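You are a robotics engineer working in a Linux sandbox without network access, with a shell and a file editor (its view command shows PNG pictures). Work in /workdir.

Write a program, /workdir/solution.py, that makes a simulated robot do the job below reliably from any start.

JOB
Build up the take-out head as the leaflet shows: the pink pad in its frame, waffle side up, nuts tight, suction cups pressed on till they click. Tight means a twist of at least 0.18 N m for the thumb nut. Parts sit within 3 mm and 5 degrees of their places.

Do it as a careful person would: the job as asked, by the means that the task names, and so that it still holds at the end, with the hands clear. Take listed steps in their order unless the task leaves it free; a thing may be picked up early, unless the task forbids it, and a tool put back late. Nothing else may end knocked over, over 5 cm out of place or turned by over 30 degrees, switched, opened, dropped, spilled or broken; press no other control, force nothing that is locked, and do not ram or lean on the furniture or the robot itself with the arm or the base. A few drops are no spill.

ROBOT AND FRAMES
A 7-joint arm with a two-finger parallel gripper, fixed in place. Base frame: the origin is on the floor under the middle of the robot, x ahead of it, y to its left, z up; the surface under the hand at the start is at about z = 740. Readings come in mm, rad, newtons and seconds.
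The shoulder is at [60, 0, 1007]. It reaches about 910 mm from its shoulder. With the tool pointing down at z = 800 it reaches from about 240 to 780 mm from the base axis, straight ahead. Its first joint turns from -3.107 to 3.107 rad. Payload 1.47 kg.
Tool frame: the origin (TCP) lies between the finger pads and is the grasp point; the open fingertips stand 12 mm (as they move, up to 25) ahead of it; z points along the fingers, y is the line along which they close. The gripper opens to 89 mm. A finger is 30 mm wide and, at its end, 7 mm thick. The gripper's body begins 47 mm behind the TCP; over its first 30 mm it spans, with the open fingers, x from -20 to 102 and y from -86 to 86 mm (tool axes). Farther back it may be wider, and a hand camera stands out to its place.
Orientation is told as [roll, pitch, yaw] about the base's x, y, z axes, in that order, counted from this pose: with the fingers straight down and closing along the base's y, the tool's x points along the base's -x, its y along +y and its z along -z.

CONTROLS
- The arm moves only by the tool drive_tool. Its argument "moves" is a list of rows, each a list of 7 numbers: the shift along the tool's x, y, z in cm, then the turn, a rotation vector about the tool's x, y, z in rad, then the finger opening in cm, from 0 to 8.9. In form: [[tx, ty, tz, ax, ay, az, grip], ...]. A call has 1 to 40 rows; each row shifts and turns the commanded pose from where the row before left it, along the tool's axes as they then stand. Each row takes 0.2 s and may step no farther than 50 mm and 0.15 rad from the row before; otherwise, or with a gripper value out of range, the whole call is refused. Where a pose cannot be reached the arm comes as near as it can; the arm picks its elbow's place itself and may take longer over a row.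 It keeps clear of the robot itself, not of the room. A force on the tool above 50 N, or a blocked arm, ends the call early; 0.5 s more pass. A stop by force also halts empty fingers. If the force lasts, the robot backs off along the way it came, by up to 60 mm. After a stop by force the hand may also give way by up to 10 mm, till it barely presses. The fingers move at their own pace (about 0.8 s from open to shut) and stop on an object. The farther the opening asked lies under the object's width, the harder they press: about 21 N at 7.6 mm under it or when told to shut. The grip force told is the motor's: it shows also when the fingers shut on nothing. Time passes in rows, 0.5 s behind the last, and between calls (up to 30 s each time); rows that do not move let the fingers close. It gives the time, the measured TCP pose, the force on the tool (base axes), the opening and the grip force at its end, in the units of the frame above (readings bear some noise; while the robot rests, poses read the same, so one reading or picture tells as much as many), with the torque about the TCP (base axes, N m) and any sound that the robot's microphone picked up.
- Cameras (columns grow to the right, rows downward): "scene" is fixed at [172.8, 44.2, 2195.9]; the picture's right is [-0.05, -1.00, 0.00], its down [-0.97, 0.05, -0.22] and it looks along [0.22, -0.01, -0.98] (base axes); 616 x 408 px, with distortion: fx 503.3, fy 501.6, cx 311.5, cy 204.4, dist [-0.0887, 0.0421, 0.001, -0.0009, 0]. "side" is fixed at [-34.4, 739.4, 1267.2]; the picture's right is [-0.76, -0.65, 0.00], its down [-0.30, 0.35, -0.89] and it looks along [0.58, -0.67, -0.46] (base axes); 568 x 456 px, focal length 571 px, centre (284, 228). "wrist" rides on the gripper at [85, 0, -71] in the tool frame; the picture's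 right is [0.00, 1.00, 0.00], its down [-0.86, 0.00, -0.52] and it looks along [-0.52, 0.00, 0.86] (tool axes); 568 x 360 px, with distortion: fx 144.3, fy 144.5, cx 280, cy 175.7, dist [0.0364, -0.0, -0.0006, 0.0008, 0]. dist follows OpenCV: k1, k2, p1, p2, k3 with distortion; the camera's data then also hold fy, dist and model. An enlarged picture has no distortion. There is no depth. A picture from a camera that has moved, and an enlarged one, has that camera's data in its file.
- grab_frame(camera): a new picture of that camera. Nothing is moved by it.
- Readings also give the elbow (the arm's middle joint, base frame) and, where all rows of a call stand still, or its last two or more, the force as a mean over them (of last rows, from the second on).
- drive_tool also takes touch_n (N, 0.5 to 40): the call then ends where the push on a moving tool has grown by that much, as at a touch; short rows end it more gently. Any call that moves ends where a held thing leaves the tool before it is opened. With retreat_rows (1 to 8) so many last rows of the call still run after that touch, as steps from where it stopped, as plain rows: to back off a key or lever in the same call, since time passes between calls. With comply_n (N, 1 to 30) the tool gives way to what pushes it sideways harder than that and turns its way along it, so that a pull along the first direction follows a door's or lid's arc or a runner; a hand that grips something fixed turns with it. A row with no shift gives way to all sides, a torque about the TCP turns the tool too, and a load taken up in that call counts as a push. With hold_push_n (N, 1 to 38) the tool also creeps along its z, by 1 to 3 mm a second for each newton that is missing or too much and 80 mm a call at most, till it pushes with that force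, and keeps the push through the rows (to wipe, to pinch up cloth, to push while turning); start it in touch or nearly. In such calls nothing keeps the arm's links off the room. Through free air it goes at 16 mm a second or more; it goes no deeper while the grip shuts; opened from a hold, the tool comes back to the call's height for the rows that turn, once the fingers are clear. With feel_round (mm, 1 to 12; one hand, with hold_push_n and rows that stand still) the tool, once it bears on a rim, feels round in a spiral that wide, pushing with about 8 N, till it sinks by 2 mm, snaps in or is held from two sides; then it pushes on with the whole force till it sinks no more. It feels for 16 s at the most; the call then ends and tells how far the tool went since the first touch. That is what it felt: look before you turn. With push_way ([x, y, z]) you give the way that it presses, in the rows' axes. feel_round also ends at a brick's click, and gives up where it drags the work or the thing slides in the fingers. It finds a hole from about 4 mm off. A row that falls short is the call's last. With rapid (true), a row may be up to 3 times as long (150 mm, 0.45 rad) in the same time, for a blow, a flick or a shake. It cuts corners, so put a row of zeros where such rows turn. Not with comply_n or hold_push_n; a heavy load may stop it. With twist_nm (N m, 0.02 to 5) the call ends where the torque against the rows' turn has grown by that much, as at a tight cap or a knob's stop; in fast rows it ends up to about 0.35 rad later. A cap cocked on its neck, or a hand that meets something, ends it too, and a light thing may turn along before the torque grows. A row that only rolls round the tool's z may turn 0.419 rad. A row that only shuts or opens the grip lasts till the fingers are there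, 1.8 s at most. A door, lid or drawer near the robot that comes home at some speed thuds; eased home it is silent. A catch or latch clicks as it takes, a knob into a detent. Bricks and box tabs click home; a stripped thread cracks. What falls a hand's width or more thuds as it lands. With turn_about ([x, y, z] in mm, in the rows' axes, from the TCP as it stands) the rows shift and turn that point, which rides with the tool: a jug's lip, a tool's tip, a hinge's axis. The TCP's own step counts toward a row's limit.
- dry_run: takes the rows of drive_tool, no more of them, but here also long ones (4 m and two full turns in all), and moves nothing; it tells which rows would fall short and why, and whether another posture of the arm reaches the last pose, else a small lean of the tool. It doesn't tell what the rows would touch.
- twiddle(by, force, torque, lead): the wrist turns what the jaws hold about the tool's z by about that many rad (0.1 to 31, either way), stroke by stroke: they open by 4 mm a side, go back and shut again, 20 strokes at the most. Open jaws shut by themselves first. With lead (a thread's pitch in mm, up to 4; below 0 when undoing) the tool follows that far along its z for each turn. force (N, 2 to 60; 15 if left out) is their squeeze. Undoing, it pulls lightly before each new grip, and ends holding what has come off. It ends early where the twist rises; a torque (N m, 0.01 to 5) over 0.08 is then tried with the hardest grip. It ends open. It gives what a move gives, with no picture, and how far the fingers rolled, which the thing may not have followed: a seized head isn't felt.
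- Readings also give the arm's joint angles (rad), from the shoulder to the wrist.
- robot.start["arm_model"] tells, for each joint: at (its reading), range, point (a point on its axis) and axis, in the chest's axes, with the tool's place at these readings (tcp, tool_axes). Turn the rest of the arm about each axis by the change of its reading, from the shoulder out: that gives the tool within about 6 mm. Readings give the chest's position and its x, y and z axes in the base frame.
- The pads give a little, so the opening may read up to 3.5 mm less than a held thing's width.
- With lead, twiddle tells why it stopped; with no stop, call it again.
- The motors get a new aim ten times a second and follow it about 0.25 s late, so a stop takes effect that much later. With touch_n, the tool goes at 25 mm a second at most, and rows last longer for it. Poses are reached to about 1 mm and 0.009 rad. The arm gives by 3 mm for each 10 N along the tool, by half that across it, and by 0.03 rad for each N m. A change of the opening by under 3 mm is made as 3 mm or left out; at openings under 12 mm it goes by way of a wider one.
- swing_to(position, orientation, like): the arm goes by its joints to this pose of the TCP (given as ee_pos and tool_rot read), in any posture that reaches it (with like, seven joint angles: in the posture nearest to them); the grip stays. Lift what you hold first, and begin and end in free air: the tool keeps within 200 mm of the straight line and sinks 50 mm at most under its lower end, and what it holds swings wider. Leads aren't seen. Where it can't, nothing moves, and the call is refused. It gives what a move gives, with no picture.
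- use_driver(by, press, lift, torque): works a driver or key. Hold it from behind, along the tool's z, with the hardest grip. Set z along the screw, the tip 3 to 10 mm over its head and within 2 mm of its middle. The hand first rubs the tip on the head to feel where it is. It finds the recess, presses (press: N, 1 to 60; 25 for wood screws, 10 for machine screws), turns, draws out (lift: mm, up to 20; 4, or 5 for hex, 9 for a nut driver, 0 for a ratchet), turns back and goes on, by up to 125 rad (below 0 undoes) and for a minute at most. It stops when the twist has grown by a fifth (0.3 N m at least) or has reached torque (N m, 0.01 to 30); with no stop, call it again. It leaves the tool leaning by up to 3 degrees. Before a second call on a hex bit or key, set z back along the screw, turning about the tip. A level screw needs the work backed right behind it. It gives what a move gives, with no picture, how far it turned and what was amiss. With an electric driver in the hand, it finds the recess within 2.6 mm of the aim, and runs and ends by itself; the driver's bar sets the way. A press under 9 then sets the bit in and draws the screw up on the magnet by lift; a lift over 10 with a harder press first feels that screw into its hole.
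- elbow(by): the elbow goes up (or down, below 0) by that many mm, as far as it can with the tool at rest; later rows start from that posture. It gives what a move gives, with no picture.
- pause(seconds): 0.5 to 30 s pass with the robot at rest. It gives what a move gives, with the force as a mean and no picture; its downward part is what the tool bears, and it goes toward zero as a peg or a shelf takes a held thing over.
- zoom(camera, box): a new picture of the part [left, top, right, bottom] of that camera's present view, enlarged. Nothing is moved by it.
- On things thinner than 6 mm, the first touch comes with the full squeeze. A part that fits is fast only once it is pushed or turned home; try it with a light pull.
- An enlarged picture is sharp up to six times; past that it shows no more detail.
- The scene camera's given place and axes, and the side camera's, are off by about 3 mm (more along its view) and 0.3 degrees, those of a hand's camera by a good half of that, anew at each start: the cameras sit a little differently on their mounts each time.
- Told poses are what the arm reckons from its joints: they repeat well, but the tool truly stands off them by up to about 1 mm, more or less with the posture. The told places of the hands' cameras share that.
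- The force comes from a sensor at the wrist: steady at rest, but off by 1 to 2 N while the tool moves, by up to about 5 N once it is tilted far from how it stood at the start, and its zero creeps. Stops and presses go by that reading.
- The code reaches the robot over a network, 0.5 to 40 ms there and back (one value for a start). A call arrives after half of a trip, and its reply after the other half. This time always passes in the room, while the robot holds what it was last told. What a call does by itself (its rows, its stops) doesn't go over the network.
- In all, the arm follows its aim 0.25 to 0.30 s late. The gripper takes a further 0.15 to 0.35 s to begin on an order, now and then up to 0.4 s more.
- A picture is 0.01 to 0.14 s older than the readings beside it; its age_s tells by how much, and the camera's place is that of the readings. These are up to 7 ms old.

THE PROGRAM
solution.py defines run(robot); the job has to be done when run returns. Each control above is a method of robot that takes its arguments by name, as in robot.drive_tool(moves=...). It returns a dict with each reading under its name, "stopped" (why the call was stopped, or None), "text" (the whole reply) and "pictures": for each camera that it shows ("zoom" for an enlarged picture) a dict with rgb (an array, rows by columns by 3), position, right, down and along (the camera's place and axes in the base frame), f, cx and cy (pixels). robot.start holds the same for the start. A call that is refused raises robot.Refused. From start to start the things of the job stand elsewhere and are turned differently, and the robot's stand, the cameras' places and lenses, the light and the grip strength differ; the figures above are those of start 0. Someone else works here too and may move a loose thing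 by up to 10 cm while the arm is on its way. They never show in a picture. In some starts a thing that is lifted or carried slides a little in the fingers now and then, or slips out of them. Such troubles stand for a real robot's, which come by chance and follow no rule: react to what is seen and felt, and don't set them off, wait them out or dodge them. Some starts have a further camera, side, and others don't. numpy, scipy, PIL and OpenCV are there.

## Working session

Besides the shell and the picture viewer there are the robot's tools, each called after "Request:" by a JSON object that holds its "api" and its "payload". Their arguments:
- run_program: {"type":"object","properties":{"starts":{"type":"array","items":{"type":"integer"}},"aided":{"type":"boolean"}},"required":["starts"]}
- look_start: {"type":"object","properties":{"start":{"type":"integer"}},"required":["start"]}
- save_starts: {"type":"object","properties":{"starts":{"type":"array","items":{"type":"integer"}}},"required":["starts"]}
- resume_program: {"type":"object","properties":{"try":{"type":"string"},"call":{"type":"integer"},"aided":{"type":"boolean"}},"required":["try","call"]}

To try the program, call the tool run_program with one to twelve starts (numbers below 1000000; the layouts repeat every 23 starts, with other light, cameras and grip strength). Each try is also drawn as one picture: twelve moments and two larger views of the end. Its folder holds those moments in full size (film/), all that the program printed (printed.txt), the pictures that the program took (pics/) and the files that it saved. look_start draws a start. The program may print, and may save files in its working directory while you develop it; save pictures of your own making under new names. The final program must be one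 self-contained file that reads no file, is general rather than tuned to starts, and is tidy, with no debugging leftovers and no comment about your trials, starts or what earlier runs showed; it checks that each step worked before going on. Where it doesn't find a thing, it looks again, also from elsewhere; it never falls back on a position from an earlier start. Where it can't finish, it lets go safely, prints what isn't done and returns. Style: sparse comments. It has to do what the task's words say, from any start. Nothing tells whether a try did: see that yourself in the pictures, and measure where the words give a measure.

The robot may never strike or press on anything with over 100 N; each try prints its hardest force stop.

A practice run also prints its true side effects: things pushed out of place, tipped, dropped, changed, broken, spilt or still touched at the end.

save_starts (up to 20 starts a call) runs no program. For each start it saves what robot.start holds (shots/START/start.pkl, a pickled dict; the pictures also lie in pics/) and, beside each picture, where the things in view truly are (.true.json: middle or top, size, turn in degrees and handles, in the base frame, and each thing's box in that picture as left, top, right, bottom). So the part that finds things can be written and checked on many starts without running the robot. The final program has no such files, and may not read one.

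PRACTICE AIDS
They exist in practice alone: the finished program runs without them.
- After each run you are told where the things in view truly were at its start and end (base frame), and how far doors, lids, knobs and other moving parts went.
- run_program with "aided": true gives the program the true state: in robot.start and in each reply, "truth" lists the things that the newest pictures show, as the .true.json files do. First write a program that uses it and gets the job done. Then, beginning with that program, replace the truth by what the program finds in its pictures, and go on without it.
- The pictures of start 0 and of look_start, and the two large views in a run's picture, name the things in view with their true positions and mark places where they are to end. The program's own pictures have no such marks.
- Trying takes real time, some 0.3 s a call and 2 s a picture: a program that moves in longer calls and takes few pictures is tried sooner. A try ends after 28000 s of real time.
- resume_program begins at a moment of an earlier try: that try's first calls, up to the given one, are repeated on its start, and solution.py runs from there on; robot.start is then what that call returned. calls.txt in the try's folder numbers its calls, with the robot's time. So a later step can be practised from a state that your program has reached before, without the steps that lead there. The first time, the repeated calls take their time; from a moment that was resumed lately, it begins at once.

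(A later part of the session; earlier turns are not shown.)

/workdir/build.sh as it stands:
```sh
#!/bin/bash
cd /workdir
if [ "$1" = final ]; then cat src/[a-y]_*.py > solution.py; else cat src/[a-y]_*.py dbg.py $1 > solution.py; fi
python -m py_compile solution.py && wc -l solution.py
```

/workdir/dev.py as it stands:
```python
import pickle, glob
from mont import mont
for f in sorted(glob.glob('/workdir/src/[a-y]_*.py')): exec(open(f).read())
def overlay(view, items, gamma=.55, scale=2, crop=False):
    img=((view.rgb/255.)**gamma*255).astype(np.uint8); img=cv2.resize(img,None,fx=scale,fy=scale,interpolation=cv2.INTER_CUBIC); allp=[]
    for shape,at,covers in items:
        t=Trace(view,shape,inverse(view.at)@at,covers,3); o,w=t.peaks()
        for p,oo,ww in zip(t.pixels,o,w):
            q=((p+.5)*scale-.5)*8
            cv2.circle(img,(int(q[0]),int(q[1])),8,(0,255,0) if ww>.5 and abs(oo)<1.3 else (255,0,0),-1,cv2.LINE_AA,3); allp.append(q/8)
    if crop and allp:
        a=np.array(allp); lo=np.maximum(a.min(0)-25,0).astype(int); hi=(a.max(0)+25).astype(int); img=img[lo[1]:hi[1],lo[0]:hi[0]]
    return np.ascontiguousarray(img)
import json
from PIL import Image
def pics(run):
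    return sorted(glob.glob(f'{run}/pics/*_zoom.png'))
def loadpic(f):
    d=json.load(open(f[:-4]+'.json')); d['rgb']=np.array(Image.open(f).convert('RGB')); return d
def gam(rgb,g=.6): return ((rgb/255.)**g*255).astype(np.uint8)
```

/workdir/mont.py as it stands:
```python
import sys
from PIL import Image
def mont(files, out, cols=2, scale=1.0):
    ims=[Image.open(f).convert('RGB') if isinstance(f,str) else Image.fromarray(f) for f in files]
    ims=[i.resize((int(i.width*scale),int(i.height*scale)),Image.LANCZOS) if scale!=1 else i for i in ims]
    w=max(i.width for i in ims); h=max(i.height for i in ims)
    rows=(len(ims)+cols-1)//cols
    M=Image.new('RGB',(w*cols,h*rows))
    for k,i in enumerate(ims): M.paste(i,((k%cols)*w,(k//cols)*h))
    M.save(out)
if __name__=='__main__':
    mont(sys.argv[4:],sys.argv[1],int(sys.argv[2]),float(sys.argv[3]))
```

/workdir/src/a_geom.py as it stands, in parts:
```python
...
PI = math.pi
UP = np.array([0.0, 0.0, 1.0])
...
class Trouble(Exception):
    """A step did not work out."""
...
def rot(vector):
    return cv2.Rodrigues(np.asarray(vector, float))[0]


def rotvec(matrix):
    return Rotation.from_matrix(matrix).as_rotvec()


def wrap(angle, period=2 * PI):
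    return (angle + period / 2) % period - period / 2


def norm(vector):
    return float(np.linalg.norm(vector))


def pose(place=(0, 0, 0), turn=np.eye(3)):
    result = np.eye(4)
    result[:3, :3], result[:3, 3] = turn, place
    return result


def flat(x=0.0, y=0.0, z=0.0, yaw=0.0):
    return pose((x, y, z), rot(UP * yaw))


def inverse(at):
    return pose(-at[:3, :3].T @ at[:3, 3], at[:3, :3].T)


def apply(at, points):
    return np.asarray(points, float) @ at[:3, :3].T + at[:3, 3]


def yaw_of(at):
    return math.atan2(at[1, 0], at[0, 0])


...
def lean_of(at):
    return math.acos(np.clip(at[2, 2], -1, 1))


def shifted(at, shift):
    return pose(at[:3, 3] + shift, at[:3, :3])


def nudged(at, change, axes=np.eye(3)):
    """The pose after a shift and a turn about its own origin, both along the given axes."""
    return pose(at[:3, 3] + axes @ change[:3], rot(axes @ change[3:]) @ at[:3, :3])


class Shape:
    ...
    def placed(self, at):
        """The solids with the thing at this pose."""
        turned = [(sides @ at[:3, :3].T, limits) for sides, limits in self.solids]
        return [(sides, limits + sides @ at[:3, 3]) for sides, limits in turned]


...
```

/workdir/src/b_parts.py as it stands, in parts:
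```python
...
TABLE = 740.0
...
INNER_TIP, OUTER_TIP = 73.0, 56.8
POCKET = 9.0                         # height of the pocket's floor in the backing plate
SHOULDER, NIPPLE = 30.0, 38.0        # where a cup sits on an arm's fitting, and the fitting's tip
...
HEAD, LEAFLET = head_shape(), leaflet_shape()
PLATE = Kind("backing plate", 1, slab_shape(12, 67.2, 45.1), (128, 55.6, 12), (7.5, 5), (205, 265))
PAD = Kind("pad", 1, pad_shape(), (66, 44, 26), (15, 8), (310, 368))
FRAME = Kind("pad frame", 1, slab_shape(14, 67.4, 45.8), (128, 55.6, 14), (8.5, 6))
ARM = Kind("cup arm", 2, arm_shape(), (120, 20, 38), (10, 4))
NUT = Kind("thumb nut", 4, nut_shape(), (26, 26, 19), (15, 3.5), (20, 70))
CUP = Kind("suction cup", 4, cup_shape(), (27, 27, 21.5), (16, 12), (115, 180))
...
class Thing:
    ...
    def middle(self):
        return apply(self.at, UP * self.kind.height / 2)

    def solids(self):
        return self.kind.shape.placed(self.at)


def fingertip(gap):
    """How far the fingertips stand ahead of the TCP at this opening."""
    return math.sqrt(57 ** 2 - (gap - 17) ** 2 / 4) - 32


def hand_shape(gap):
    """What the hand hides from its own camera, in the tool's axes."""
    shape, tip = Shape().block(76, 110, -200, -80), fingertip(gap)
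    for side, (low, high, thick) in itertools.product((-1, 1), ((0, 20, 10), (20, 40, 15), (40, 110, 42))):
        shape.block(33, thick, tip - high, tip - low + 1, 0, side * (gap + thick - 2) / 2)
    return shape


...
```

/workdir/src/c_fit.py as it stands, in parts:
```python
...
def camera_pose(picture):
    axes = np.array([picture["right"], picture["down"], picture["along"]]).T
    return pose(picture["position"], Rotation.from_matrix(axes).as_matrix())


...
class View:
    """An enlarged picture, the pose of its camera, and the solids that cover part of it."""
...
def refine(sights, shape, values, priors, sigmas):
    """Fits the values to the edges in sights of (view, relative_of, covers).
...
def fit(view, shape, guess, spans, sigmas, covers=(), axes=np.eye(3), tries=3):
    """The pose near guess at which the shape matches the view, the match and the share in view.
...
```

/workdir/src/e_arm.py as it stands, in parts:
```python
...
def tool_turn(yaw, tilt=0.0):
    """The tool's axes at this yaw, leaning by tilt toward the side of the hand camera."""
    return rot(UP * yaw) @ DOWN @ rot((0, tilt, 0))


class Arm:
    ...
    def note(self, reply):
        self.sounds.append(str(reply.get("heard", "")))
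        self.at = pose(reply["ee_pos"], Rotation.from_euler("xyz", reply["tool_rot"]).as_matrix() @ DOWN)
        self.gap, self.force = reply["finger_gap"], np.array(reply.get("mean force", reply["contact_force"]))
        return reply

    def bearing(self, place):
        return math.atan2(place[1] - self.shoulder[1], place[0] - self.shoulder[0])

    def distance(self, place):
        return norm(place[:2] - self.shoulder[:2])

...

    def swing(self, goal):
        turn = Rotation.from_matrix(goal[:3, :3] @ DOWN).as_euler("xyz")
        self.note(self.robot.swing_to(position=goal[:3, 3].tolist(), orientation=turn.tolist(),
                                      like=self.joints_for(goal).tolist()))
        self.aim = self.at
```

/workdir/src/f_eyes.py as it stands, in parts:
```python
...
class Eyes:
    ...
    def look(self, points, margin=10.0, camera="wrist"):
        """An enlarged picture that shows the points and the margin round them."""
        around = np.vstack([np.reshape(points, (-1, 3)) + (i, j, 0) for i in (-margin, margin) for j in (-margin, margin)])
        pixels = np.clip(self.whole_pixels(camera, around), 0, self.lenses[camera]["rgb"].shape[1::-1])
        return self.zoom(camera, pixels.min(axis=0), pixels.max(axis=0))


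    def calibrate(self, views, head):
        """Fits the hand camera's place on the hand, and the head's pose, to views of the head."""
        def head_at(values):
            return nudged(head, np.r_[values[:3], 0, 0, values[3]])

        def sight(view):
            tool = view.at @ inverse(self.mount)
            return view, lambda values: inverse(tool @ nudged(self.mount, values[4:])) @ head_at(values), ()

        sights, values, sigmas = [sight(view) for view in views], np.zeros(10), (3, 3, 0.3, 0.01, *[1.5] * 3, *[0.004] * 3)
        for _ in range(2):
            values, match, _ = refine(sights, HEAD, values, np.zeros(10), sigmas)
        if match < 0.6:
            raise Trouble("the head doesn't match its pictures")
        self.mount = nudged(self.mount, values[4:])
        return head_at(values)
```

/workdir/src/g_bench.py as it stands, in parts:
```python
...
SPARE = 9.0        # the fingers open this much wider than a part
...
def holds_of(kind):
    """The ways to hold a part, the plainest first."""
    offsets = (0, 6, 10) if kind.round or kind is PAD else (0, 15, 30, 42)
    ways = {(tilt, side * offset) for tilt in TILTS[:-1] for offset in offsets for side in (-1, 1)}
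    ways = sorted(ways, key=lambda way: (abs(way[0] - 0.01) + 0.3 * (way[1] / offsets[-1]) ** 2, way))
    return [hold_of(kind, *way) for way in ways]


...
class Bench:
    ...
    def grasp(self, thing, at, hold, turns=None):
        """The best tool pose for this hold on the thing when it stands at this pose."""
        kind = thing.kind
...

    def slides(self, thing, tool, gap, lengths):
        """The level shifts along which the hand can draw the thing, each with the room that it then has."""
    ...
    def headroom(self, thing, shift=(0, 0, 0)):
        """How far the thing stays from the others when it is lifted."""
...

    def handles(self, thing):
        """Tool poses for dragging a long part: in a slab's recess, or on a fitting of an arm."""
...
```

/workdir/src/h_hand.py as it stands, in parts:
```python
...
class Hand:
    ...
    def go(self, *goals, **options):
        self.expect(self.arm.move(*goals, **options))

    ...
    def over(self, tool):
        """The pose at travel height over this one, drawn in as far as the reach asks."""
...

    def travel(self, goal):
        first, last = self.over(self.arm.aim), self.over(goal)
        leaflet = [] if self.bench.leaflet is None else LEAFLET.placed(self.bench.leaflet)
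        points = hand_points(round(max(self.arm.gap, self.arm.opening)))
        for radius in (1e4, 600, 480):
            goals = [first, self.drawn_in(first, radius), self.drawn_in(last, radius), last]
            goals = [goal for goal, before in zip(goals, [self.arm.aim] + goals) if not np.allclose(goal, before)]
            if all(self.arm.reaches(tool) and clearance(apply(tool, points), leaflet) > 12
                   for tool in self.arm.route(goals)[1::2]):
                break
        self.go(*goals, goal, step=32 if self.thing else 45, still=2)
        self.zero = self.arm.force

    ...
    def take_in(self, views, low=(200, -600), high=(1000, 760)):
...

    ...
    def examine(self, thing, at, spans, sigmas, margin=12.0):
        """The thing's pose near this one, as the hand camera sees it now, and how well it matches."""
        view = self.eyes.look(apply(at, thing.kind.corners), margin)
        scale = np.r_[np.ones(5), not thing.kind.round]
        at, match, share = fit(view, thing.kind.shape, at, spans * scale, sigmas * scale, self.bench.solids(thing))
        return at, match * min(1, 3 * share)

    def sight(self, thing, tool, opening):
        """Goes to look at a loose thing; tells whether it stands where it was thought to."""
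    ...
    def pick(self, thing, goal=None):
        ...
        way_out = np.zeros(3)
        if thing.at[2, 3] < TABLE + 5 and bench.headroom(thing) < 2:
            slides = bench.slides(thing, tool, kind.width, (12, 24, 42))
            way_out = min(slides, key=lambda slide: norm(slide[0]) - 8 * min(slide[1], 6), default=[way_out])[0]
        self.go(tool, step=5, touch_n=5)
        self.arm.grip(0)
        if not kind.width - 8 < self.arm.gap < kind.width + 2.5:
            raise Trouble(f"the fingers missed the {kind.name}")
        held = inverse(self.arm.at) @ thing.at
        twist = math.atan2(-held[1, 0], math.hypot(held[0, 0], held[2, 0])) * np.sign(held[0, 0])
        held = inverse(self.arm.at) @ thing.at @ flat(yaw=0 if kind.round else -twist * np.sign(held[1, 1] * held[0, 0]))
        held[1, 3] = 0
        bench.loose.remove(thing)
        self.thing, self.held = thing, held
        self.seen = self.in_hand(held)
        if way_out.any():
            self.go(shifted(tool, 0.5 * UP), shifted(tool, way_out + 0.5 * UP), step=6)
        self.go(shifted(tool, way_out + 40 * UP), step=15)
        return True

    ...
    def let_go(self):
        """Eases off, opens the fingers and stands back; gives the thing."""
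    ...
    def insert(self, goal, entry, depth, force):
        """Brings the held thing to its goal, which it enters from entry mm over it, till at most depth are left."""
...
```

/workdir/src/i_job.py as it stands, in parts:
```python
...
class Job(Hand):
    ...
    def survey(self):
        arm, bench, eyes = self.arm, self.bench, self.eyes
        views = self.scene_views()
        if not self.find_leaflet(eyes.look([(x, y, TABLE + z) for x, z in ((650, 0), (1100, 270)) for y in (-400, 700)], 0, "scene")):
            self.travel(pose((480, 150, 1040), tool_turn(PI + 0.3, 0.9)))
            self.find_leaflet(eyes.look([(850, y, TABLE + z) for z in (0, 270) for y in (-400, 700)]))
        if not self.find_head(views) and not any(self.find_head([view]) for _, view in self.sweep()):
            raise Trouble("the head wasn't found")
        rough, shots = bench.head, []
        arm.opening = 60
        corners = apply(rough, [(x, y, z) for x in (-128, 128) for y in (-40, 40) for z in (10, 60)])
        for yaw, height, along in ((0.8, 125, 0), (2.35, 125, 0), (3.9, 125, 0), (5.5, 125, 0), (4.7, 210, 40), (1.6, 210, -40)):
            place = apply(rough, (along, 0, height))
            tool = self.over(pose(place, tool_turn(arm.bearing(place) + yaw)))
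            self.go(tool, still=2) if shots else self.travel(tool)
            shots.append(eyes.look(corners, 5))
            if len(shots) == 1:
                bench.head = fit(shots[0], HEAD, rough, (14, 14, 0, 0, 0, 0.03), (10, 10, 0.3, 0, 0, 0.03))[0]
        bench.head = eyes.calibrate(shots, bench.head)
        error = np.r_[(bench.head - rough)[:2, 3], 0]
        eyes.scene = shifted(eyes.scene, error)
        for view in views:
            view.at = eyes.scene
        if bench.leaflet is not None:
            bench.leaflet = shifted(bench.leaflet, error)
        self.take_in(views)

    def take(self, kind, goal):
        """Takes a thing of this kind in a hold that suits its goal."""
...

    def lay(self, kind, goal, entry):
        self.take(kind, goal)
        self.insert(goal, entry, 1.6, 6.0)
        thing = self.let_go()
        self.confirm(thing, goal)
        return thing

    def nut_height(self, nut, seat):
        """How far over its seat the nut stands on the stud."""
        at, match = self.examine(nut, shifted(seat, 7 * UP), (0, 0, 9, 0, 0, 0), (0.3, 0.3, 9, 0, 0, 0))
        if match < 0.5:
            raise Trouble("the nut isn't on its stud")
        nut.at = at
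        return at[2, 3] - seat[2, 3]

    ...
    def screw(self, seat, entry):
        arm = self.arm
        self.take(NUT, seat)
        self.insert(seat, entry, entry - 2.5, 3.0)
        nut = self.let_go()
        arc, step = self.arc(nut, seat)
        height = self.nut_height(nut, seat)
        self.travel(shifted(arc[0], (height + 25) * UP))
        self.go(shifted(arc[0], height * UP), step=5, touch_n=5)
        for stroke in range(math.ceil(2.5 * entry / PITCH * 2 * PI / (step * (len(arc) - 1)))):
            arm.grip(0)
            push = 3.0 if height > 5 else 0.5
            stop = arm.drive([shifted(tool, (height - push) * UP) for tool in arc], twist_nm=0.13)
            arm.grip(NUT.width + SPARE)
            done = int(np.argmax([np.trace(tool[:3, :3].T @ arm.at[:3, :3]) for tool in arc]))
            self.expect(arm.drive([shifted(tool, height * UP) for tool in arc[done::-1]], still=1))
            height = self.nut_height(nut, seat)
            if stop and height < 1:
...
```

```bash
cd /workdir && python - <<'E'
s=open('src/h_hand.py').read()
i=s.index("        held = inverse(self.arm.at) @ thing.at\n"); j=s.index("        held[1, 3] = 0")
s=s[:i]+"""        squaring = wrap(yaw_of(self.arm.at[:, [1, 0]]) - yaw_of(thing.at) - PI / 2, PI)
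        held = inverse(self.arm.at) @ thing.at @ flat(yaw=squaring)
"""+s[j:]
open('src/h_hand.py','w').write(s)
E
cat > t10.py <<'E'
from dev import *
import time,sys
NAMES={'backing plate':PLATE,'pink waffle pad':PAD,'pad frame':FRAME,'cup arm':ARM,'thumb nut':NUT,'suction cup':CUP}
class R: pass
for s in map(int,sys.argv[1:]):
    head,leaf,T=pickle.load(open(f'tmp/world{s}.pkl','rb'))
    r=R(); r.start=pickle.load(open(f'shots/{s}/start.pkl','rb')); J=Job(r); b=J.bench
    L=pickle.load(open(f'runs/004_start{s}/log.pkl','rb')); vs=[View(p,camera_pose(p)) for tag,_,p in L if tag=='tile']
    b.head,b.leaflet=head,leaf; J.take_in(vs); print('start',s,len(b.loose))
    for th in b.loose:
        t=time.time(); k=th.kind
        for n,h in enumerate(holds_of(k)):
            tool=b.grasp(th,th.at,h)
            if tool is not None: break
        msg=''
        if tool is None:
            gap=24 if k is ARM else 0
            for n,tools in enumerate(b.handles(th)):
                tool=b.best(tools,gap,th)
                if tool is not None: break
            if tool is None: msg='NOTHING'
            else:
                sl=list(b.slides(th,tool,gap,range(30,241,30)))
                best=min(sl,key=lambda q:max(0,J.arm.distance(th.middle()+q[0])-660)+3*max(0,35-q[1])+.15*norm(q[0])) if sl else None
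                msg=f'DRAG tilt#{n} {len(sl)} {best and (best[0].round(),round(best[1]))}'
        elif n: msg=f'hold#{n} tilt {PI-lean_of(h):.2f} off {apply(h,(0,0,fingertip(k.width)))[0]:.0f}'
        hr=b.headroom(th)
        if hr<2 and tool is not None:
            sl=list(b.slides(th,tool,k.width,(12,24,42))); msg+=f' headroom {hr:.1f} slides {len(sl)} {[(q[0].round().tolist(),round(q[1])) for q in sorted(sl,key=lambda q:norm(q[0])-8*min(q[1],6))[:1]]}'
        if msg: print('   ',k.name,th.at[:2,3].round(),round(J.arm.distance(th.middle())),msg,f'{time.time()-t:.1f}s')
E
(python t10.py 0 1 2 3 4 5 > tmp/a.txt 2>&1 & python t10.py 6 7 8 9 10 11 > tmp/b.txt 2>&1; wait); cat tmp/a.txt tmp/b.txt
```

```text
start 0 13
    suction cup [ 755. -271.] 746 hold#3 tilt 0.17 off -2 0.9s
    cup arm [ 849. -215.] 818 DRAG tilt#2 30 (array([-139.,   57.,    0.]), 39) 3.8s
start 1 13
    thumb nut [ 726. -359.] 757 hold#3 tilt 0.17 off -1 0.9s
    thumb nut [ 589. -120.] 543  headroom -2.0 slides 13 [([-8.0, -8.0, 0.0], 6)] 0.5s
start 2 13
    pad frame [639. 594.] 829 hold#33 tilt 0.52 off 16 0.8s
start 3 13
    pad [728. 298.] 732 hold#3 tilt 0.17 off -2 0.1s
    pad frame [648. 433.] 730 hold#3 tilt 0.17 off -1 0.1s
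start 4 13
    pad [744. 303.] 748 hold#3 tilt 0.17 off -2 0.1s
    pad frame [604. 586.] 800 hold#20 tilt 0.35 off 15 0.3s
start 5 13
    pad [591. 539.] 757 hold#11 tilt 0.35 off -3 0.3s
    cup arm [833.  36.] 774 hold#20 tilt 0.35 off 14 0.5s
start 6 13
start 7 13
    suction cup [ 757. -259.] 743 hold#3 tilt 0.17 off -2 0.9s
    pad frame [812. 377.] 841 hold#33 tilt 0.52 off 16 0.8s
start 8 13
    backing plate [730. 270.] 722 hold#1 tilt 0.00 off -15 0.0s
    pad frame [603. 534.] 761 hold#8 tilt 0.17 off 14 0.3s
start 9 13
    suction cup [743. 279.] 738 hold#3 tilt 0.17 off -2 0.6s
    pad frame [776. 440.] 841 hold#29 tilt 0.52 off 1 0.5s
    cup arm [ 769. -181.] 732 hold#3 tilt 0.17 off -1 0.1s
start 10 13
    thumb nut [ 704. -340.] 728 hold#3 tilt 0.17 off -1 0.5s
    cup arm [ 792. -452.] 861 hold#33 tilt 0.52 off 15 0.5s
start 11 13
    thumb nut [661.  95.] 608 hold#1 tilt 0.00 off -6 headroom -1.6 slides 15 [([12.0, 0.0, 0.0], 10)] 0.7s
    pad frame [639. 490.] 758 hold#3 tilt 0.17 off -1 0.1s
    cup arm [516. 242.] 516  headroom 0.7 slides 21 [([-8.0, 8.0, 0.0], 9)] 0.3s
```

```bash
cd /workdir && ./build.sh
```

```text
1448 solution.py
```

Request:
{"api": "run_program", "payload": {"starts": [0]}}

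```text
start 0: the program ran to its end; ended at 418 s after 319 calls; force stops 0; side effects: none; picture: runs/012_start0/film.png
truly, at the start (base frame, mm): backing plate middle [369.0, 247.0, 746.0], turned 30.0 degrees; pink waffle pad middle [527.0, 234.0, 753.0], turned -27.0 degrees; pad frame middle [651.0, 389.0, 747.0], turned 108.0 degrees; cup arm middle [459.0, 24.0, 759.0], turned 163.0 degrees; cup arm middle [843.0, -218.0, 759.0], turned 175.0 degrees; thumb nut middle [552.0, -314.0, 749.0], turned 105.0 degrees; suction cup middle [732.0, 96.0, 751.0], turned 1.0 degrees; thumb nut middle [493.0, -106.0, 749.0], turned -20.0 degrees; suction cup middle [642.0, -158.0, 751.0], turned -175.0 degrees; thumb nut middle [510.0, -208.0, 749.0], turned 112.0 degrees; suction cup middle [320.0, -74.0, 751.0], turned -172.0 degrees; thumb nut middle [571.0, -401.0, 749.0], turned 73.0 degrees; suction cup middle [749.0, -274.0, 751.0], turned 73.0 degrees
truly, at the end (base frame, mm): backing plate middle [620.0, 20.0, 778.0], turned -90.0 degrees; pink waffle pad middle [620.0, 20.0, 793.0], turned -90.0 degrees; pad frame middle [620.0, 20.0, 791.0], turned 90.0 degrees; cup arm middle [459.0, 24.0, 759.0], turned 163.0 degrees; cup arm middle [843.0, -218.0, 759.0], turned 175.0 degrees; thumb nut middle [552.0, -314.0, 749.0], turned 105.0 degrees; suction cup middle [732.0, 96.0, 751.0], turned 1.0 degrees; thumb nut middle [620.0, -33.0, 813.0], turned 98.0 degrees; suction cup middle [642.0, -158.0, 751.0], turned -175.0 degrees; thumb nut middle [457.0, -108.0, 749.0], turned -18.0 degrees; suction cup middle [320.0, -74.0, 751.0], turned -172.0 degrees; thumb nut middle [571.0, -401.0, 749.0], turned 73.0 degrees; suction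 cup middle [749.0, -274.0, 751.0], turned 73.0 degrees
nut on the frame: the nut isn't on its stud
nut on the frame: the thumb nut slipped out of the fingers
nut on the frame: the arm was stopped: stopped in row 3: the force on the tool changed by as much as was asked; the commanded pose now lies on the row's line, as far along as the tool got
nut on the frame: the thumb nut slipped out of the fingers
nut on the frame: the thumb nut wasn't where it had been
nut on the frame: the thumb nut wasn't where it had been
nut on the frame: the thumb nut wasn't where it had been
nut on the frame: the thumb nut wasn't where it had been
Not done: nut on the frame, and the steps after it.
```

```bash
cd /workdir; grep -v "^  #" runs/012_start0/log.txt | cut -c1-250 | head -90
```

```text
SURVEY
FIND_LEAFLET . -> True
FIND_HEAD . -> True
CALIBRATE . [616.7 22.2 739.8 y1.571 l0.000] -> [618.4 21.4 739.8 y1.569 l0.000]
MOUNT [83.57, 0.2, -70.63] [-42.11, -42.68, 153.16]
TAKE_IN . -> None
LOOSE plate(368,248,740) pad(525,235,740) nut(569,-400,740) nut(551,-313,740) nut(509,-206,740) nut(491,-105,740) cup(318,-72,740) cup(641,-157,740) cup(731,98,740) cup(748,-273,740) frame(649,391,740) arm(458,25,740) arm(842,-217,740)
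LAY backing plate [618.4 21.4 772.0 y1.569 l0.000] 40.8
TAKE backing plate [618.4 21.4 772.0 y1.569 l0.000]
PICK <backing plate [367.8 248.2 740.0 y0.527 l0.000]> [618.4 21.4 772.0 y1.569 l0.000]
EXAMINE <backing plate [367.8 248.2 740.0 y0.527 l0.000]> [367.8 248.2 740.0 y0.527 l0.000] -> ([368.6 245.6 739.9 y0.520 l0.000] 0.92)
APPROACH <backing plate [368.6 245.6 739.9 y0.520 l0.000]> . -> [368.6 245.6 764.1 y0.520 l0.000]
IN_HAND [-0.6 0.0 24.6 y-0.000 l0.000] -> ([-0.2 0.8 24.6 y0.000 l0.000] 0.92)
INSERT [618.4 21.4 772.0 y1.569 l0.000] 40.8 1.6 6.0
IN_HAND [-0.2 0.8 24.6 y0.000 l0.000] -> ([-0.1 0.7 24.6 y0.000 l0.000] 0.88)
HAS_SLID -> False
LOWER 796.51 6.0 -> -0.31
CONFIRM <backing plate [619.1 21.8 771.6 y-1.573 l0.000]> [618.4 21.4 772.0 y1.569 l0.000]
EXAMINE <backing plate [619.1 21.8 771.6 y-1.573 l0.000]> [618.4 21.4 772.0 y-1.573 l0.000] -> ([618.4 21.1 772.4 y-1.571 l0.009] 0.91)
LAY pad [618.4 21.1 781.0 y1.569 l0.000] 5
TAKE pad [618.4 21.1 781.0 y1.569 l0.000]
PICK <pad [525.0 235.5 740.0 y2.673 l0.000]> [618.4 21.1 781.0 y1.569 l0.000]
EXAMINE <pad [525.0 235.5 740.0 y2.673 l0.000]> [525.0 235.5 740.0 y2.673 l0.000] -> ([524.8 233.7 740.1 y2.668 l0.000] 0.86)
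APPROACH <pad [524.8 233.7 740.1 y2.668 l0.000]> . -> [524.8 233.7 770.5 y-0.473 l0.000]
IN_HAND [0.2 0.0 31.2 y3.142 l0.004] -> ([-0.2 0.8 31.2 y3.142 l0.004] 0.71)
INSERT [618.4 21.1 781.0 y1.569 l0.000] 5 1.6 6.0
IN_HAND [-0.2 0.8 31.2 y3.142 l0.004] -> ([-0.2 1.2 31.2 y3.142 l0.004] 0.66)
HAS_SLID -> False
LOWER 812.15 6.0 -> -1.25
CONFIRM <pad [619.2 20.6 779.7 y1.567 l0.000]> [618.4 21.1 781.0 y1.569 l0.000]
EXAMINE <pad [619.2 20.6 779.7 y1.567 l0.000]> [618.4 21.1 781.0 y1.569 l0.000] -> ([618.2 20.1 780.4 y1.564 l0.003] 0.9)
LAY pad frame [618.4 21.4 784.0 y1.569 l0.000] 28.8
TAKE pad frame [618.4 21.4 784.0 y1.569 l0.000]
PICK <pad frame [649.4 391.4 740.0 y1.882 l0.000]> [618.4 21.4 784.0 y1.569 l0.000]
EXAMINE <pad frame [649.4 391.4 740.0 y1.882 l0.000]> [649.4 391.4 740.0 y1.882 l0.000] -> ([649.1 389.8 740.0 y1.874 l0.000] 0.96)
APPROACH <pad frame [649.1 389.8 740.0 y1.874 l0.000]> . -> [649.1 389.8 764.2 y-1.268 l0.000]
IN_HAND [-0.3 0.0 23.9 y-3.142 l0.005] -> ([-0.7 0.9 23.9 y-3.142 l0.005] 0.91)
INSERT [618.4 21.4 784.0 y1.569 l0.000] 28.8 1.6 6.0
IN_HAND [-0.7 0.9 23.9 y-3.142 l0.005] -> ([-0.8 0.8 23.9 y-3.142 l0.005] 0.93)
HAS_SLID -> False
LOWER 807.9 6.0 -> 10.4
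LOWER 807.9 6.0 -> 9.8
LOWER 807.9 6.0 -> 10.5
LOWER 807.9 6.0 -> 10.4
LOWER 807.9 6.0 -> -0.0
CONFIRM <pad frame [619.3 21.3 784.0 y1.571 l0.000]> [618.4 21.4 784.0 y1.569 l0.000]
EXAMINE <pad frame [619.3 21.3 784.0 y1.571 l0.000]> [618.4 21.4 784.0 y1.569 l0.000] -> ([618.5 21.3 784.0 y1.570 l0.004] 0.8)
SCREW [618.3 -31.6 798.0 y1.569 l0.000] 14.8
TAKE thumb nut [618.3 -31.6 798.0 y1.569 l0.000]
PICK <thumb nut [490.9 -105.1 740.0 y1.571 l0.000]> [618.3 -31.6 798.0 y1.569 l0.000]
EXAMINE <thumb nut [490.9 -105.1 740.0 y1.571 l0.000]> [490.9 -105.1 740.0 y1.571 l0.000] -> ([491.5 -104.6 740.0 y1.571 l0.000] 0.88)
APPROACH <thumb nut [491.5 -104.6 740.0 y1.571 l0.000]> . -> [491.5 -104.6 776.3 y-1.833 l0.000]
IN_HAND [0.1 0.0 36.2 y-3.142 l0.003] -> ([-0.4 0.8 36.2 y-3.142 l0.003] 0.82)
INSERT [618.3 -31.6 798.0 y1.569 l0.000] 14.8 12.3 3.0
IN_HAND [-0.4 0.8 36.2 y-3.142 l0.003] -> ([-0.4 0.8 36.2 y-3.142 l0.003] 0.76)
HAS_SLID -> False
LOWER 834.14 3.0 -> 5.96
EXAMINE <thumb nut [619.4 -31.6 803.9 y1.566 l0.000]> [618.3 -31.6 805.0 y1.569 l0.000] -> ([618.2 -31.8 804.4 y1.569 l0.000] 0.91)
NUT_HEIGHT <thumb nut [618.2 -31.8 804.4 y1.569 l0.000]> [618.3 -31.6 798.0 y1.569 l0.000] -> 6.41
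EXAMINE <thumb nut [618.2 -31.8 804.4 y1.569 l0.000]> [618.3 -31.6 805.0 y1.569 l0.000] -> ([618.4 -31.6 806.2 y1.569 l0.000] 0.28)
TROUBLE in screw the nut isn't on its stud
RECOVER
SCREW [618.3 -31.6 798.0 y1.569 l0.000] 14.8
TAKE thumb nut [618.3 -31.6 798.0 y1.569 l0.000]
PICK <thumb nut [618.2 -31.8 804.4 y1.569 l0.000]> [618.3 -31.6 798.0 y1.569 l0.000]
EXAMINE <thumb nut [618.2 -31.8 804.4 y1.569 l0.000]> [618.2 -31.8 804.4 y1.569 l0.000] -> ([620.3 -32.1 804.3 y1.569 l0.000] 0.86)
APPROACH <thumb nut [620.3 -32.1 804.3 y1.569 l0.000]> . -> [620.3 -32.1 840.6 y1.831 l0.000]
IN_HAND [-0.1 0.0 35.6 y-0.000 l0.004] -> ([-0.1 0.6 35.6 y-0.000 l0.004] 0.57)
TROUBLE in take the thumb nut slipped out of the fingers
TROUBLE in screw the thumb nut slipped out of the fingers
RECOVER
SCREW [618.3 -31.6 798.0 y1.569 l0.000] 14.8
TAKE thumb nut [618.3 -31.6 798.0 y1.569 l0.000]
PICK <thumb nut [508.8 -206.4 740.0 y1.571 l0.000]> [618.3 -31.6 798.0 y1.569 l0.000]
EXAMINE <thumb nut [508.8 -206.4 740.0 y1.571 l0.000]> [508.8 -206.4 740.0 y1.571 l0.000] -> ([510.4 -207.7 740.0 y1.571 l0.000] 0.87)
APPROACH <thumb nut [510.4 -207.7 740.0 y1.571 l0.000]> . -> [510.4 -207.7 776.3 y1.309 l0.000]
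IN_HAND [-0.4 0.0 36.3 y-0.000 l0.000] -> ([-0.5 0.9 36.3 y-0.000 l0.000] 0.81)
INSERT [618.3 -31.6 798.0 y1.569 l0.000] 14.8 12.3 3.0
IN_HAND [-0.5 0.9 36.3 y-0.000 l0.000] -> ([-0.6 0.9 36.3 y-0.000 l0.000] 0.76)
HAS_SLID -> False
TROUBLE in screw the arm was stopped: stopped in row 3: the force on the tool changed by as much as was asked; the commanded pose now lies on the row's line, as far along as the tool got
RECOVER
SET_DOWN
LOWER 776.29 2.5 -> -0.19
SCREW [618.3 -31.6 798.0 y1.569 l0.000] 14.8
TAKE thumb nut [618.3 -31.6 798.0 y1.569 l0.000]
PICK <thumb nut [490.2 -149.6 740.0 y1.053 l0.000]> [618.3 -31.6 798.0 y1.569 l0.000]
EXAMINE <thumb nut [490.2 -149.6 740.0 y1.053 l0.000]> [490.2 -149.6 740.0 y1.053 l0.000] -> ([491.2 -149.8 740.1 y1.053 l0.000] 0.88)
APPROACH <thumb nut [491.2 -149.8 740.1 y1.053 l0.000]> . -> [491.2 -149.8 776.4 y1.053 l0.000]
IN_HAND [0.4 0.0 35.6 y0.000 l0.003] -> ([0.2 0.9 35.6 y0.000 l0.003] 0.81)
```

```bash
cd /workdir && grep -B1 -E "zoom wrist pic 1[0-5]$" runs/012_start0/log.txt | cut -c1-150 | grep -v -- "--"; cat >> dev.py <<'E'
def loadview(run,n,mount=None):
    d=pickle.load(open(f'{run}/views.pkl','rb'))[n]; p=loadpic(pics(run)[n])
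    v=View(p,d['at'] if mount is None else d['arm']@mount,hand_shape(d['gap']).placed(d['arm']) if d['camera']=='wrist' else ()); v.arm=d['arm']; v.gap=d['gap']; return v
M0=pose((84.22,-1.13,-70.31),Rotation.from_matrix([[.0021,-.8551,-.5184],[1,.0033,-.0014],[.0029,-.5184,.8551]]).as_matrix())
E
cat > t11.py <<'E'
from dev import *
run='runs/012_start0'
vs=[loadview(run,n) for n in range(10,16)]
m0=inverse(vs[0].arm)@vs[0].at; print(m0[:3,3],rotvec(m0[:3,:3])*100, rotvec(M0[:3,:3])*100)
ims=[]
for M in (m0,M0):
  for n in range(10,16):
    v=loadview(run,n,M); at,m,sh=fit(v,HEAD,flat(619,21,740.2,1.571),(4,4,0,0,0,.01),(5,5,.01,0,0,.01)); print(n,at[:3,3].round(2),round(yaw_of(at),4),round(m,2),round(sh,2),round(v.focal))
    if M is M0: ims.append(overlay(v,[(HEAD,at,[])],.7,1.2))
mont(ims,'tmp/o.png',3)
E
python t11.py
```

```text
  #12 dr 16  t18 624.6 24.1 884.6 | 0.01 0.0 0.84 F -0.1 0.3 -0.2 Mz -0.01 g 59.9 0.1 q3 0.23  
  #13 zoom wrist pic 10
  #14 dr 14  t22 625.2 22.7 885.3 | -0.0 0.0 2.39 F -0.4 0.0 -0.5 Mz 0.0 g 59.9 0.1 q3 0.47  
  #15 zoom wrist pic 11
  #16 dr 14  t25 625.2 23.3 884.6 | 0.0 0.0 -2.35 F -0.3 0.1 0.2 Mz -0.01 g 59.9 0.0 q3 0.73  
  #17 zoom wrist pic 12
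  #18 dr 15  t29 625.5 23.1 885.3 | 0.0 0.0 -0.74 F 0.0 -0.3 -0.3 Mz 0.0 g 59.9 0.1 q3 1.0  
  #19 zoom wrist pic 13
  #20 dr 8  t31 625.6 63.4 949.8 | 0.01 0.0 -1.47 F -0.2 0.0 -0.2 Mz -0.01 g 59.9 0.1 q3 0.94  
  #21 zoom wrist pic 14
  #22 dr 28  t37 625.3 -16.8 950.2 | 0.0 -0.0 1.57 F -0.1 -0.2 0.0 Mz 0.0 g 59.9 0.1 q3 0.36  
  #23 zoom wrist pic 15
[ 84.3          1.28999357 -70.00418499] [-42.48196954 -42.52574692 152.97606688] [-42.51414675 -42.86821767 152.54591545]
10 [616.68  22.15 740.2 ] 1.5718 0.85 0.87 236
11 [618.05  18.77 740.2 ] 1.5675 0.91 0.86 250
12 [621.9   19.34 740.2 ] 1.571 0.88 0.86 243
13 [620.86  23.04 740.2 ] 1.5671 0.87 0.87 252
14 [622.26  20.94 740.2 ] 1.5689 0.92 1.0 350
15 [616.4   20.14 740.2 ] 1.5699 0.86 1.0 360
10 [619.13  20.79 740.2 ] 1.5744 0.88 0.86 236
11 [619.32  21.06 740.2 ] 1.572 0.91 0.86 250
12 [619.44  20.77 740.2 ] 1.5733 0.89 0.86 243
13 [619.58  20.58 740.2 ] 1.5715 0.87 0.87 252
14 [619.62  19.72 740.2 ] 1.572 0.92 1.0 350
15 [619.1   20.93 740.2 ] 1.5728 0.88 1.0 360
```

View /workdir/tmp/o.png

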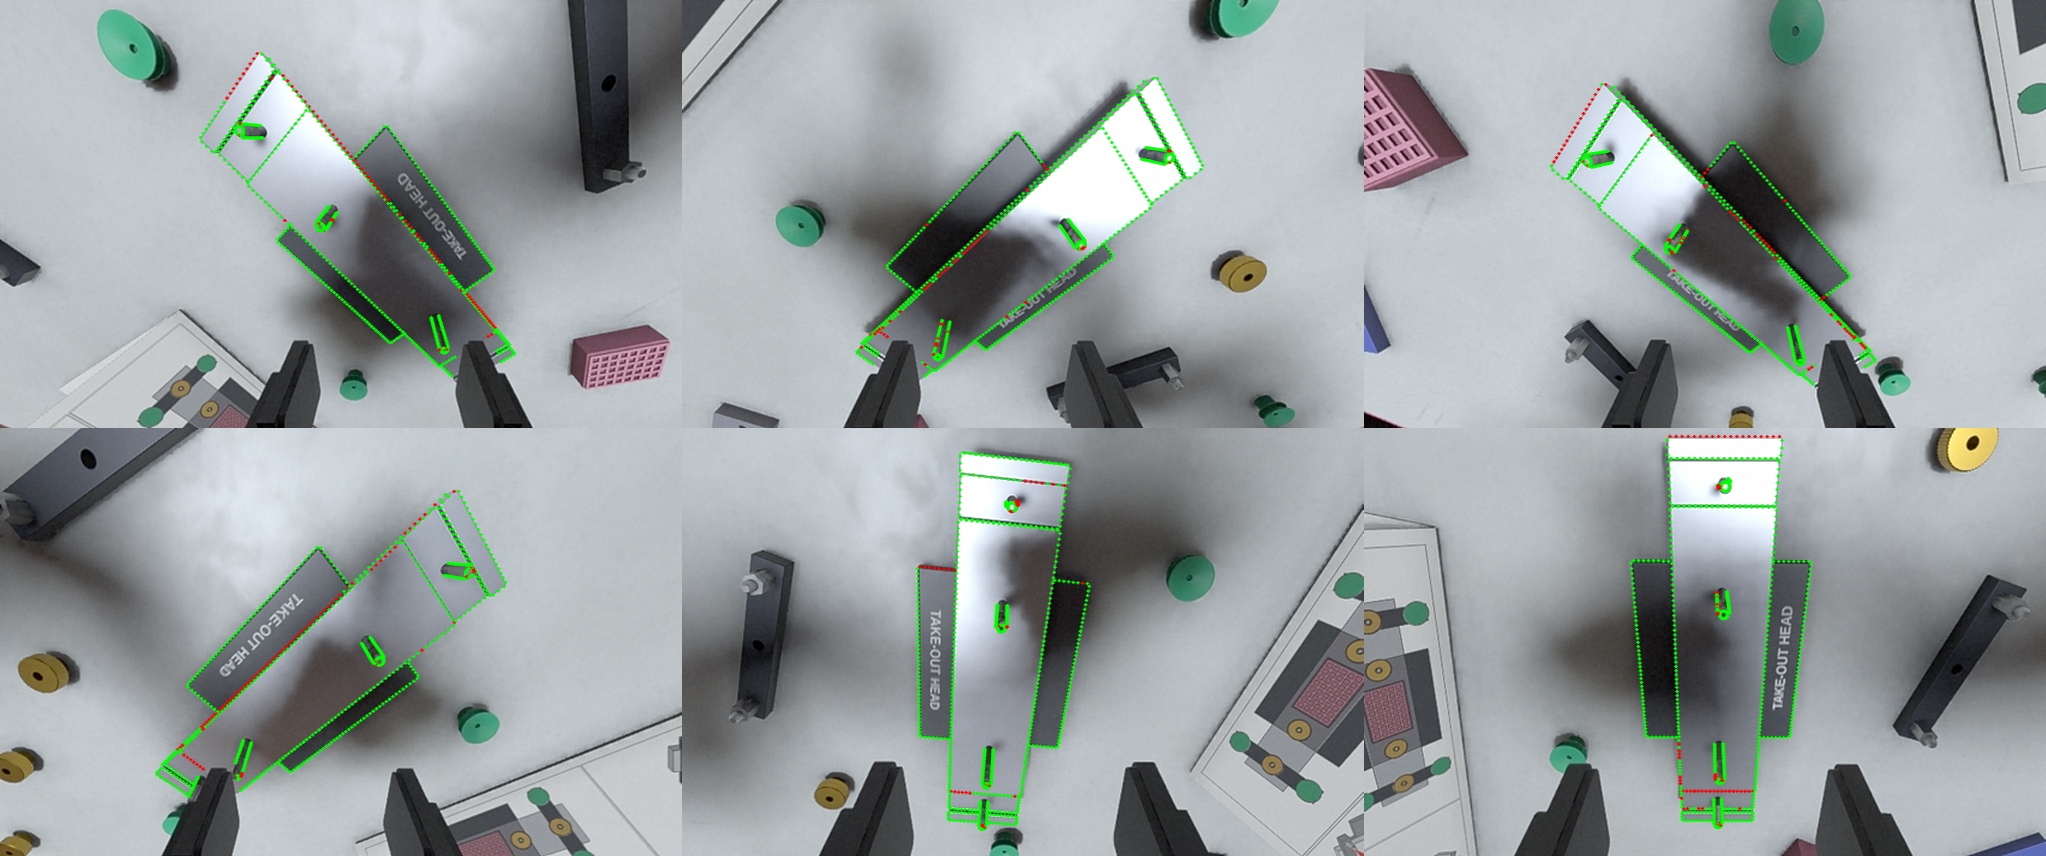

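```bash
cd /workdir && python - <<'E'
s=open('src/f_eyes.py').read()
i=s.index("    def calibrate")
s=s[:i]+'''    def calibrate(self, views, head):
        """Fits the hand camera's place on the hand, and the head's pose, to views of the head."""
        tools = [view.at @ inverse(self.mount) for view in views]
        fits = [fit(view, HEAD, head, (16, 16, 0, 0, 0, 0.03), (10, 10, 0.1, 0, 0, 0.03)) for view in views]
        good = [(tool, at) for tool, (at, match, _) in zip(tools, fits) if match > 0.55]
        if len(good) < 4:
            raise Trouble("the head doesn't match its pictures")
        rates = np.vstack([np.c_[np.eye(2), -tool[:2, :2]] for tool, _ in good])
        x, y, *offset = np.linalg.lstsq(rates, np.concatenate([at[:2, 3] for _, at in good]), rcond=None)[0]
        head, mount = flat(x, y, TABLE, np.median([yaw_of(at) for _, at in good])), shifted(self.mount, (*offset, 0))

        def head_at(values):
            return nudged(head, np.r_[values[:3], 0, 0, values[3]])

        def sight(view, tool):
            return view, lambda values: inverse(tool @ nudged(mount, values[4:])) @ head_at(values), ()

        sights, values = list(map(sight, views, tools)), np.zeros(10)
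        for _ in range(2):
            values = refine(sights, HEAD, values, np.zeros(10), (2, 2, 0.3, 0.01, *[1.5] * 3, *[0.004] * 3))[0]
        self.mount = nudged(mount, values[4:])
        return head_at(values)
'''
open('src/f_eyes.py','w').write(s)

s=open('src/e_arm.py').read()
i=s.index("    def swing(")
s=s[:i]+'''    def raise_elbow(self):
        """The tool stands truest with the elbow straight up."""
        if abs(self.joints[2]) > 0.2:
            self.note(self.robot.elbow(by=150))
'''
s=s.replace("""        self.gap, self.force = reply["finger_gap"]""","""        self.joints = np.array(reply["joint angles"])
        self.gap, self.force = reply["finger_gap"]""")
open('src/e_arm.py','w').write(s)

s=open('src/h_hand.py').read()
s=s.replace("""        self.go(*goals, goal, step=32 if self.thing else 45, still=2)
        self.zero""","""        self.go(*goals, step=32 if self.thing else 45)
        self.arm.raise_elbow()
        self.go(goal, step=25, still=2)
        self.zero""")
open('src/h_hand.py','w').write(s)

s=open('src/i_job.py').read()
s=s.replace("""            tool = self.over(pose(place, tool_turn(arm.bearing(place) + yaw)))
            self.go(tool, still=2) if shots else self.travel(tool)
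            shots.append(eyes.look(corners, 5))
            if len(shots) == 1:
                bench.head = fit(shots[0], HEAD, rough, (14, 14, 0, 0, 0, 0.03), (10, 10, 0.3, 0, 0, 0.03))[0]
        bench.head = eyes.calibrate(shots, bench.head)
""","""            self.travel(self.over(pose(place, tool_turn(arm.bearing(place) + yaw))))
            shots.append(eyes.look(corners, 8))
        bench.head = eyes.calibrate(shots, rough)
""")
s=s.replace("""    def lay(self, kind, goal, entry):
        self.take(kind, goal)
""","""    def already_at(self, kind, goal):
        """The thing that an earlier attempt left over this goal, if any."""
        return next((thing for thing in self.bench.loose if thing.kind is kind
                     and norm((thing.at - goal)[:2, 3]) < 4 and thing.at[2, 3] > goal[2, 3] - 4), None)

    def lay(self, kind, goal, entry):
        self.take(kind, goal)
""")
s=s.replace("""        at, match = self.examine(nut, shifted(seat, 7 * UP), (0, 0, 9, 0, 0, 0), (0.3, 0.3, 9, 0, 0, 0))""",
"""        at, match = self.examine(nut, shifted(seat, 7 * UP), (0, 1.5, 9, 0, 0, 0), (0.2, 1, 9, 0, 0, 0))""")
s=s.replace("""        self.take(NUT, seat)
        self.insert(seat, entry, entry - 2.5, 3.0)
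        nut = self.let_go()
        arc, step = self.arc(nut, seat)
        height = self.nut_height(nut, seat)
        self.travel(shifted(arc[0], (height + 25) * UP))
        self.go(shifted(arc[0], height * UP), step=5, touch_n=5)
""","""        nut = self.already_at(NUT, seat)
        if nut is None:
            self.take(NUT, seat)
            self.insert(seat, entry, entry - 2.5, 3.0)
            nut = self.let_go()
        arc, step = self.arc(nut, seat)
        arm.opening = NUT.width + SPARE
        self.travel(shifted(arc[len(arc) // 2], 35 * UP))
        height = self.nut_height(nut, seat)
        self.go(shifted(arc[0], 35 * UP))
        self.go(shifted(arc[0], height * UP), step=5, touch_n=5)
""")
open('src/i_job.py','w').write(s)

s=open('src/h_hand.py').read()
s=s.replace('''        """The thing's pose near this one, as the hand camera sees it now, and how well it matches."""
        view = self.eyes.look(apply(at, thing.kind.corners), margin)
        scale = np.r_[np.ones(5), not thing.kind.round]
        at, match, share = fit(view, thing.kind.shape, at, spans * scale, sigmas * scale, self.bench.solids(thing))''','''        """The thing's pose near this one, as the hand camera sees it now, and how well it matches.

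        Spans and sigmas count away from the camera, across its view and upward.
        """
        view = self.eyes.look(apply(at, thing.kind.corners), margin)
        scale, axes = np.r_[np.ones(5), not thing.kind.round], rot(UP * (yaw_of(view.at) - PI / 2))
        at, match, share = fit(view, thing.kind.shape, at, spans * scale, sigmas * scale, self.bench.solids(thing), axes)''')
open('src/h_hand.py','w').write(s)
s=open('src/b_parts.py').read().replace("POCKET = 9.0 ","POCKET = 8.4 "); open('src/b_parts.py','w').write(s)
E
cat > t11.py <<'E'
from dev import *
run='runs/012_start0'
vs=[loadview(run,n) for n in range(10,16)]
e=Eyes.__new__(Eyes); e.mount=inverse(vs[0].arm)@vs[0].at
h=e.calibrate(vs,flat(625,23,740,1.57)); print(h[:3,3],yaw_of(h),e.mount[:3,3],rotvec(e.mount[:3,:3])*100)
for p in ((0,0,25),(0,0,70)): print(apply(e.mount@inverse(M0),p)-p)
E
python t11.py; ./build.sh
```

```text
1448 solution.py  File "<stdin>", line 60
    ""","""    def already_at(self, kind, goal):
        ^^^^^^^^^^^^^^^^^^^^^^^^^^^^^^^^^^^^^^^^
SyntaxError: invalid syntax. Perhaps you forgot a comma?
Traceback (most recent call last):
  File "/workdir/t11.py", line 5, in <module>
    h=e.calibrate(vs,flat(625,23,740,1.57)); print(h[:3,3],yaw_of(h),e.mount[:3,3],rotvec(e.mount[:3,:3])*100)
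  File "<string>", line 50, in calibrate
dev.Trouble: the head doesn't match its pictures
```

Request:
{"api": "run_program", "payload": {"starts": [0]}}

```text
start 0: the program ran to its end; ended at 851 s after 650 calls; force stops 0; side effects: none; picture: runs/013_start0/film.png
truly, at the start (base frame, mm): backing plate middle [369.0, 247.0, 746.0], turned 30.0 degrees; pink waffle pad middle [527.0, 234.0, 753.0], turned -27.0 degrees; pad frame middle [651.0, 389.0, 747.0], turned 108.0 degrees; cup arm middle [459.0, 24.0, 759.0], turned 163.0 degrees; cup arm middle [843.0, -218.0, 759.0], turned 175.0 degrees; thumb nut middle [552.0, -314.0, 749.0], turned 105.0 degrees; suction cup middle [732.0, 96.0, 751.0], turned 1.0 degrees; thumb nut middle [493.0, -106.0, 749.0], turned -20.0 degrees; suction cup middle [642.0, -158.0, 751.0], turned -175.0 degrees; thumb nut middle [510.0, -208.0, 749.0], turned 112.0 degrees; suction cup middle [320.0, -74.0, 751.0], turned -172.0 degrees; thumb nut middle [571.0, -401.0, 749.0], turned 73.0 degrees; suction cup middle [749.0, -274.0, 751.0], turned 73.0 degrees
truly, at the end (base frame, mm): backing plate middle [620.0, 20.0, 778.0], turned -90.0 degrees; pink waffle pad middle [619.0, 20.0, 793.0], turned -90.0 degrees; pad frame middle [619.0, 20.0, 791.0], turned 90.0 degrees; cup arm middle [459.0, 24.0, 759.0], turned 163.0 degrees; cup arm middle [843.0, -218.0, 759.0], turned 175.0 degrees; thumb nut middle [552.0, -314.0, 749.0], turned 105.0 degrees; suction cup middle [732.0, 96.0, 751.0], turned 1.0 degrees; thumb nut middle [620.0, -33.0, 813.0], turned 102.0 degrees; suction cup middle [642.0, -158.0, 751.0], turned -175.0 degrees; thumb nut middle [493.0, -151.0, 749.0],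 turned 104.0 degrees; suction cup middle [320.0, -74.0, 751.0], turned -172.0 degrees; thumb nut middle [571.0, -401.0, 749.0], turned 73.0 degrees; suction cup middle [749.0, -274.0, 751.0], turned 73.0 degrees
find the head: the head doesn't match its pictures
find the head: the head doesn't match its pictures
find the head: the head doesn't match its pictures
find the head: the head doesn't match its pictures
backing plate: the backing plate slid in the fingers
pad: the pad slid in the fingers
pad: the pad slid in the fingers
pad: the pad slid in the fingers
nut on the frame: the nut isn't on its stud
nut on the frame: the thumb nut slipped out of the fingers
nut on the frame: the thumb nut slid in the fingers
nut on the frame: the arm was stopped: stopped in row 3: the force on the tool changed by as much as was asked; the commanded pose now lies on the row's line, as far along as the tool got
nut on the frame: the thumb nut slid in the fingers
nut on the frame: the thumb nut slid in the fingers
nut on the frame: the thumb nut slid in the fingers
nut on the frame: the arm was stopped: stopped in row 3: the force on the tool changed by as much as was asked; the commanded pose now lies on the row's line, as far along as the tool got
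Not done: nut on the frame, and the steps after it.
```

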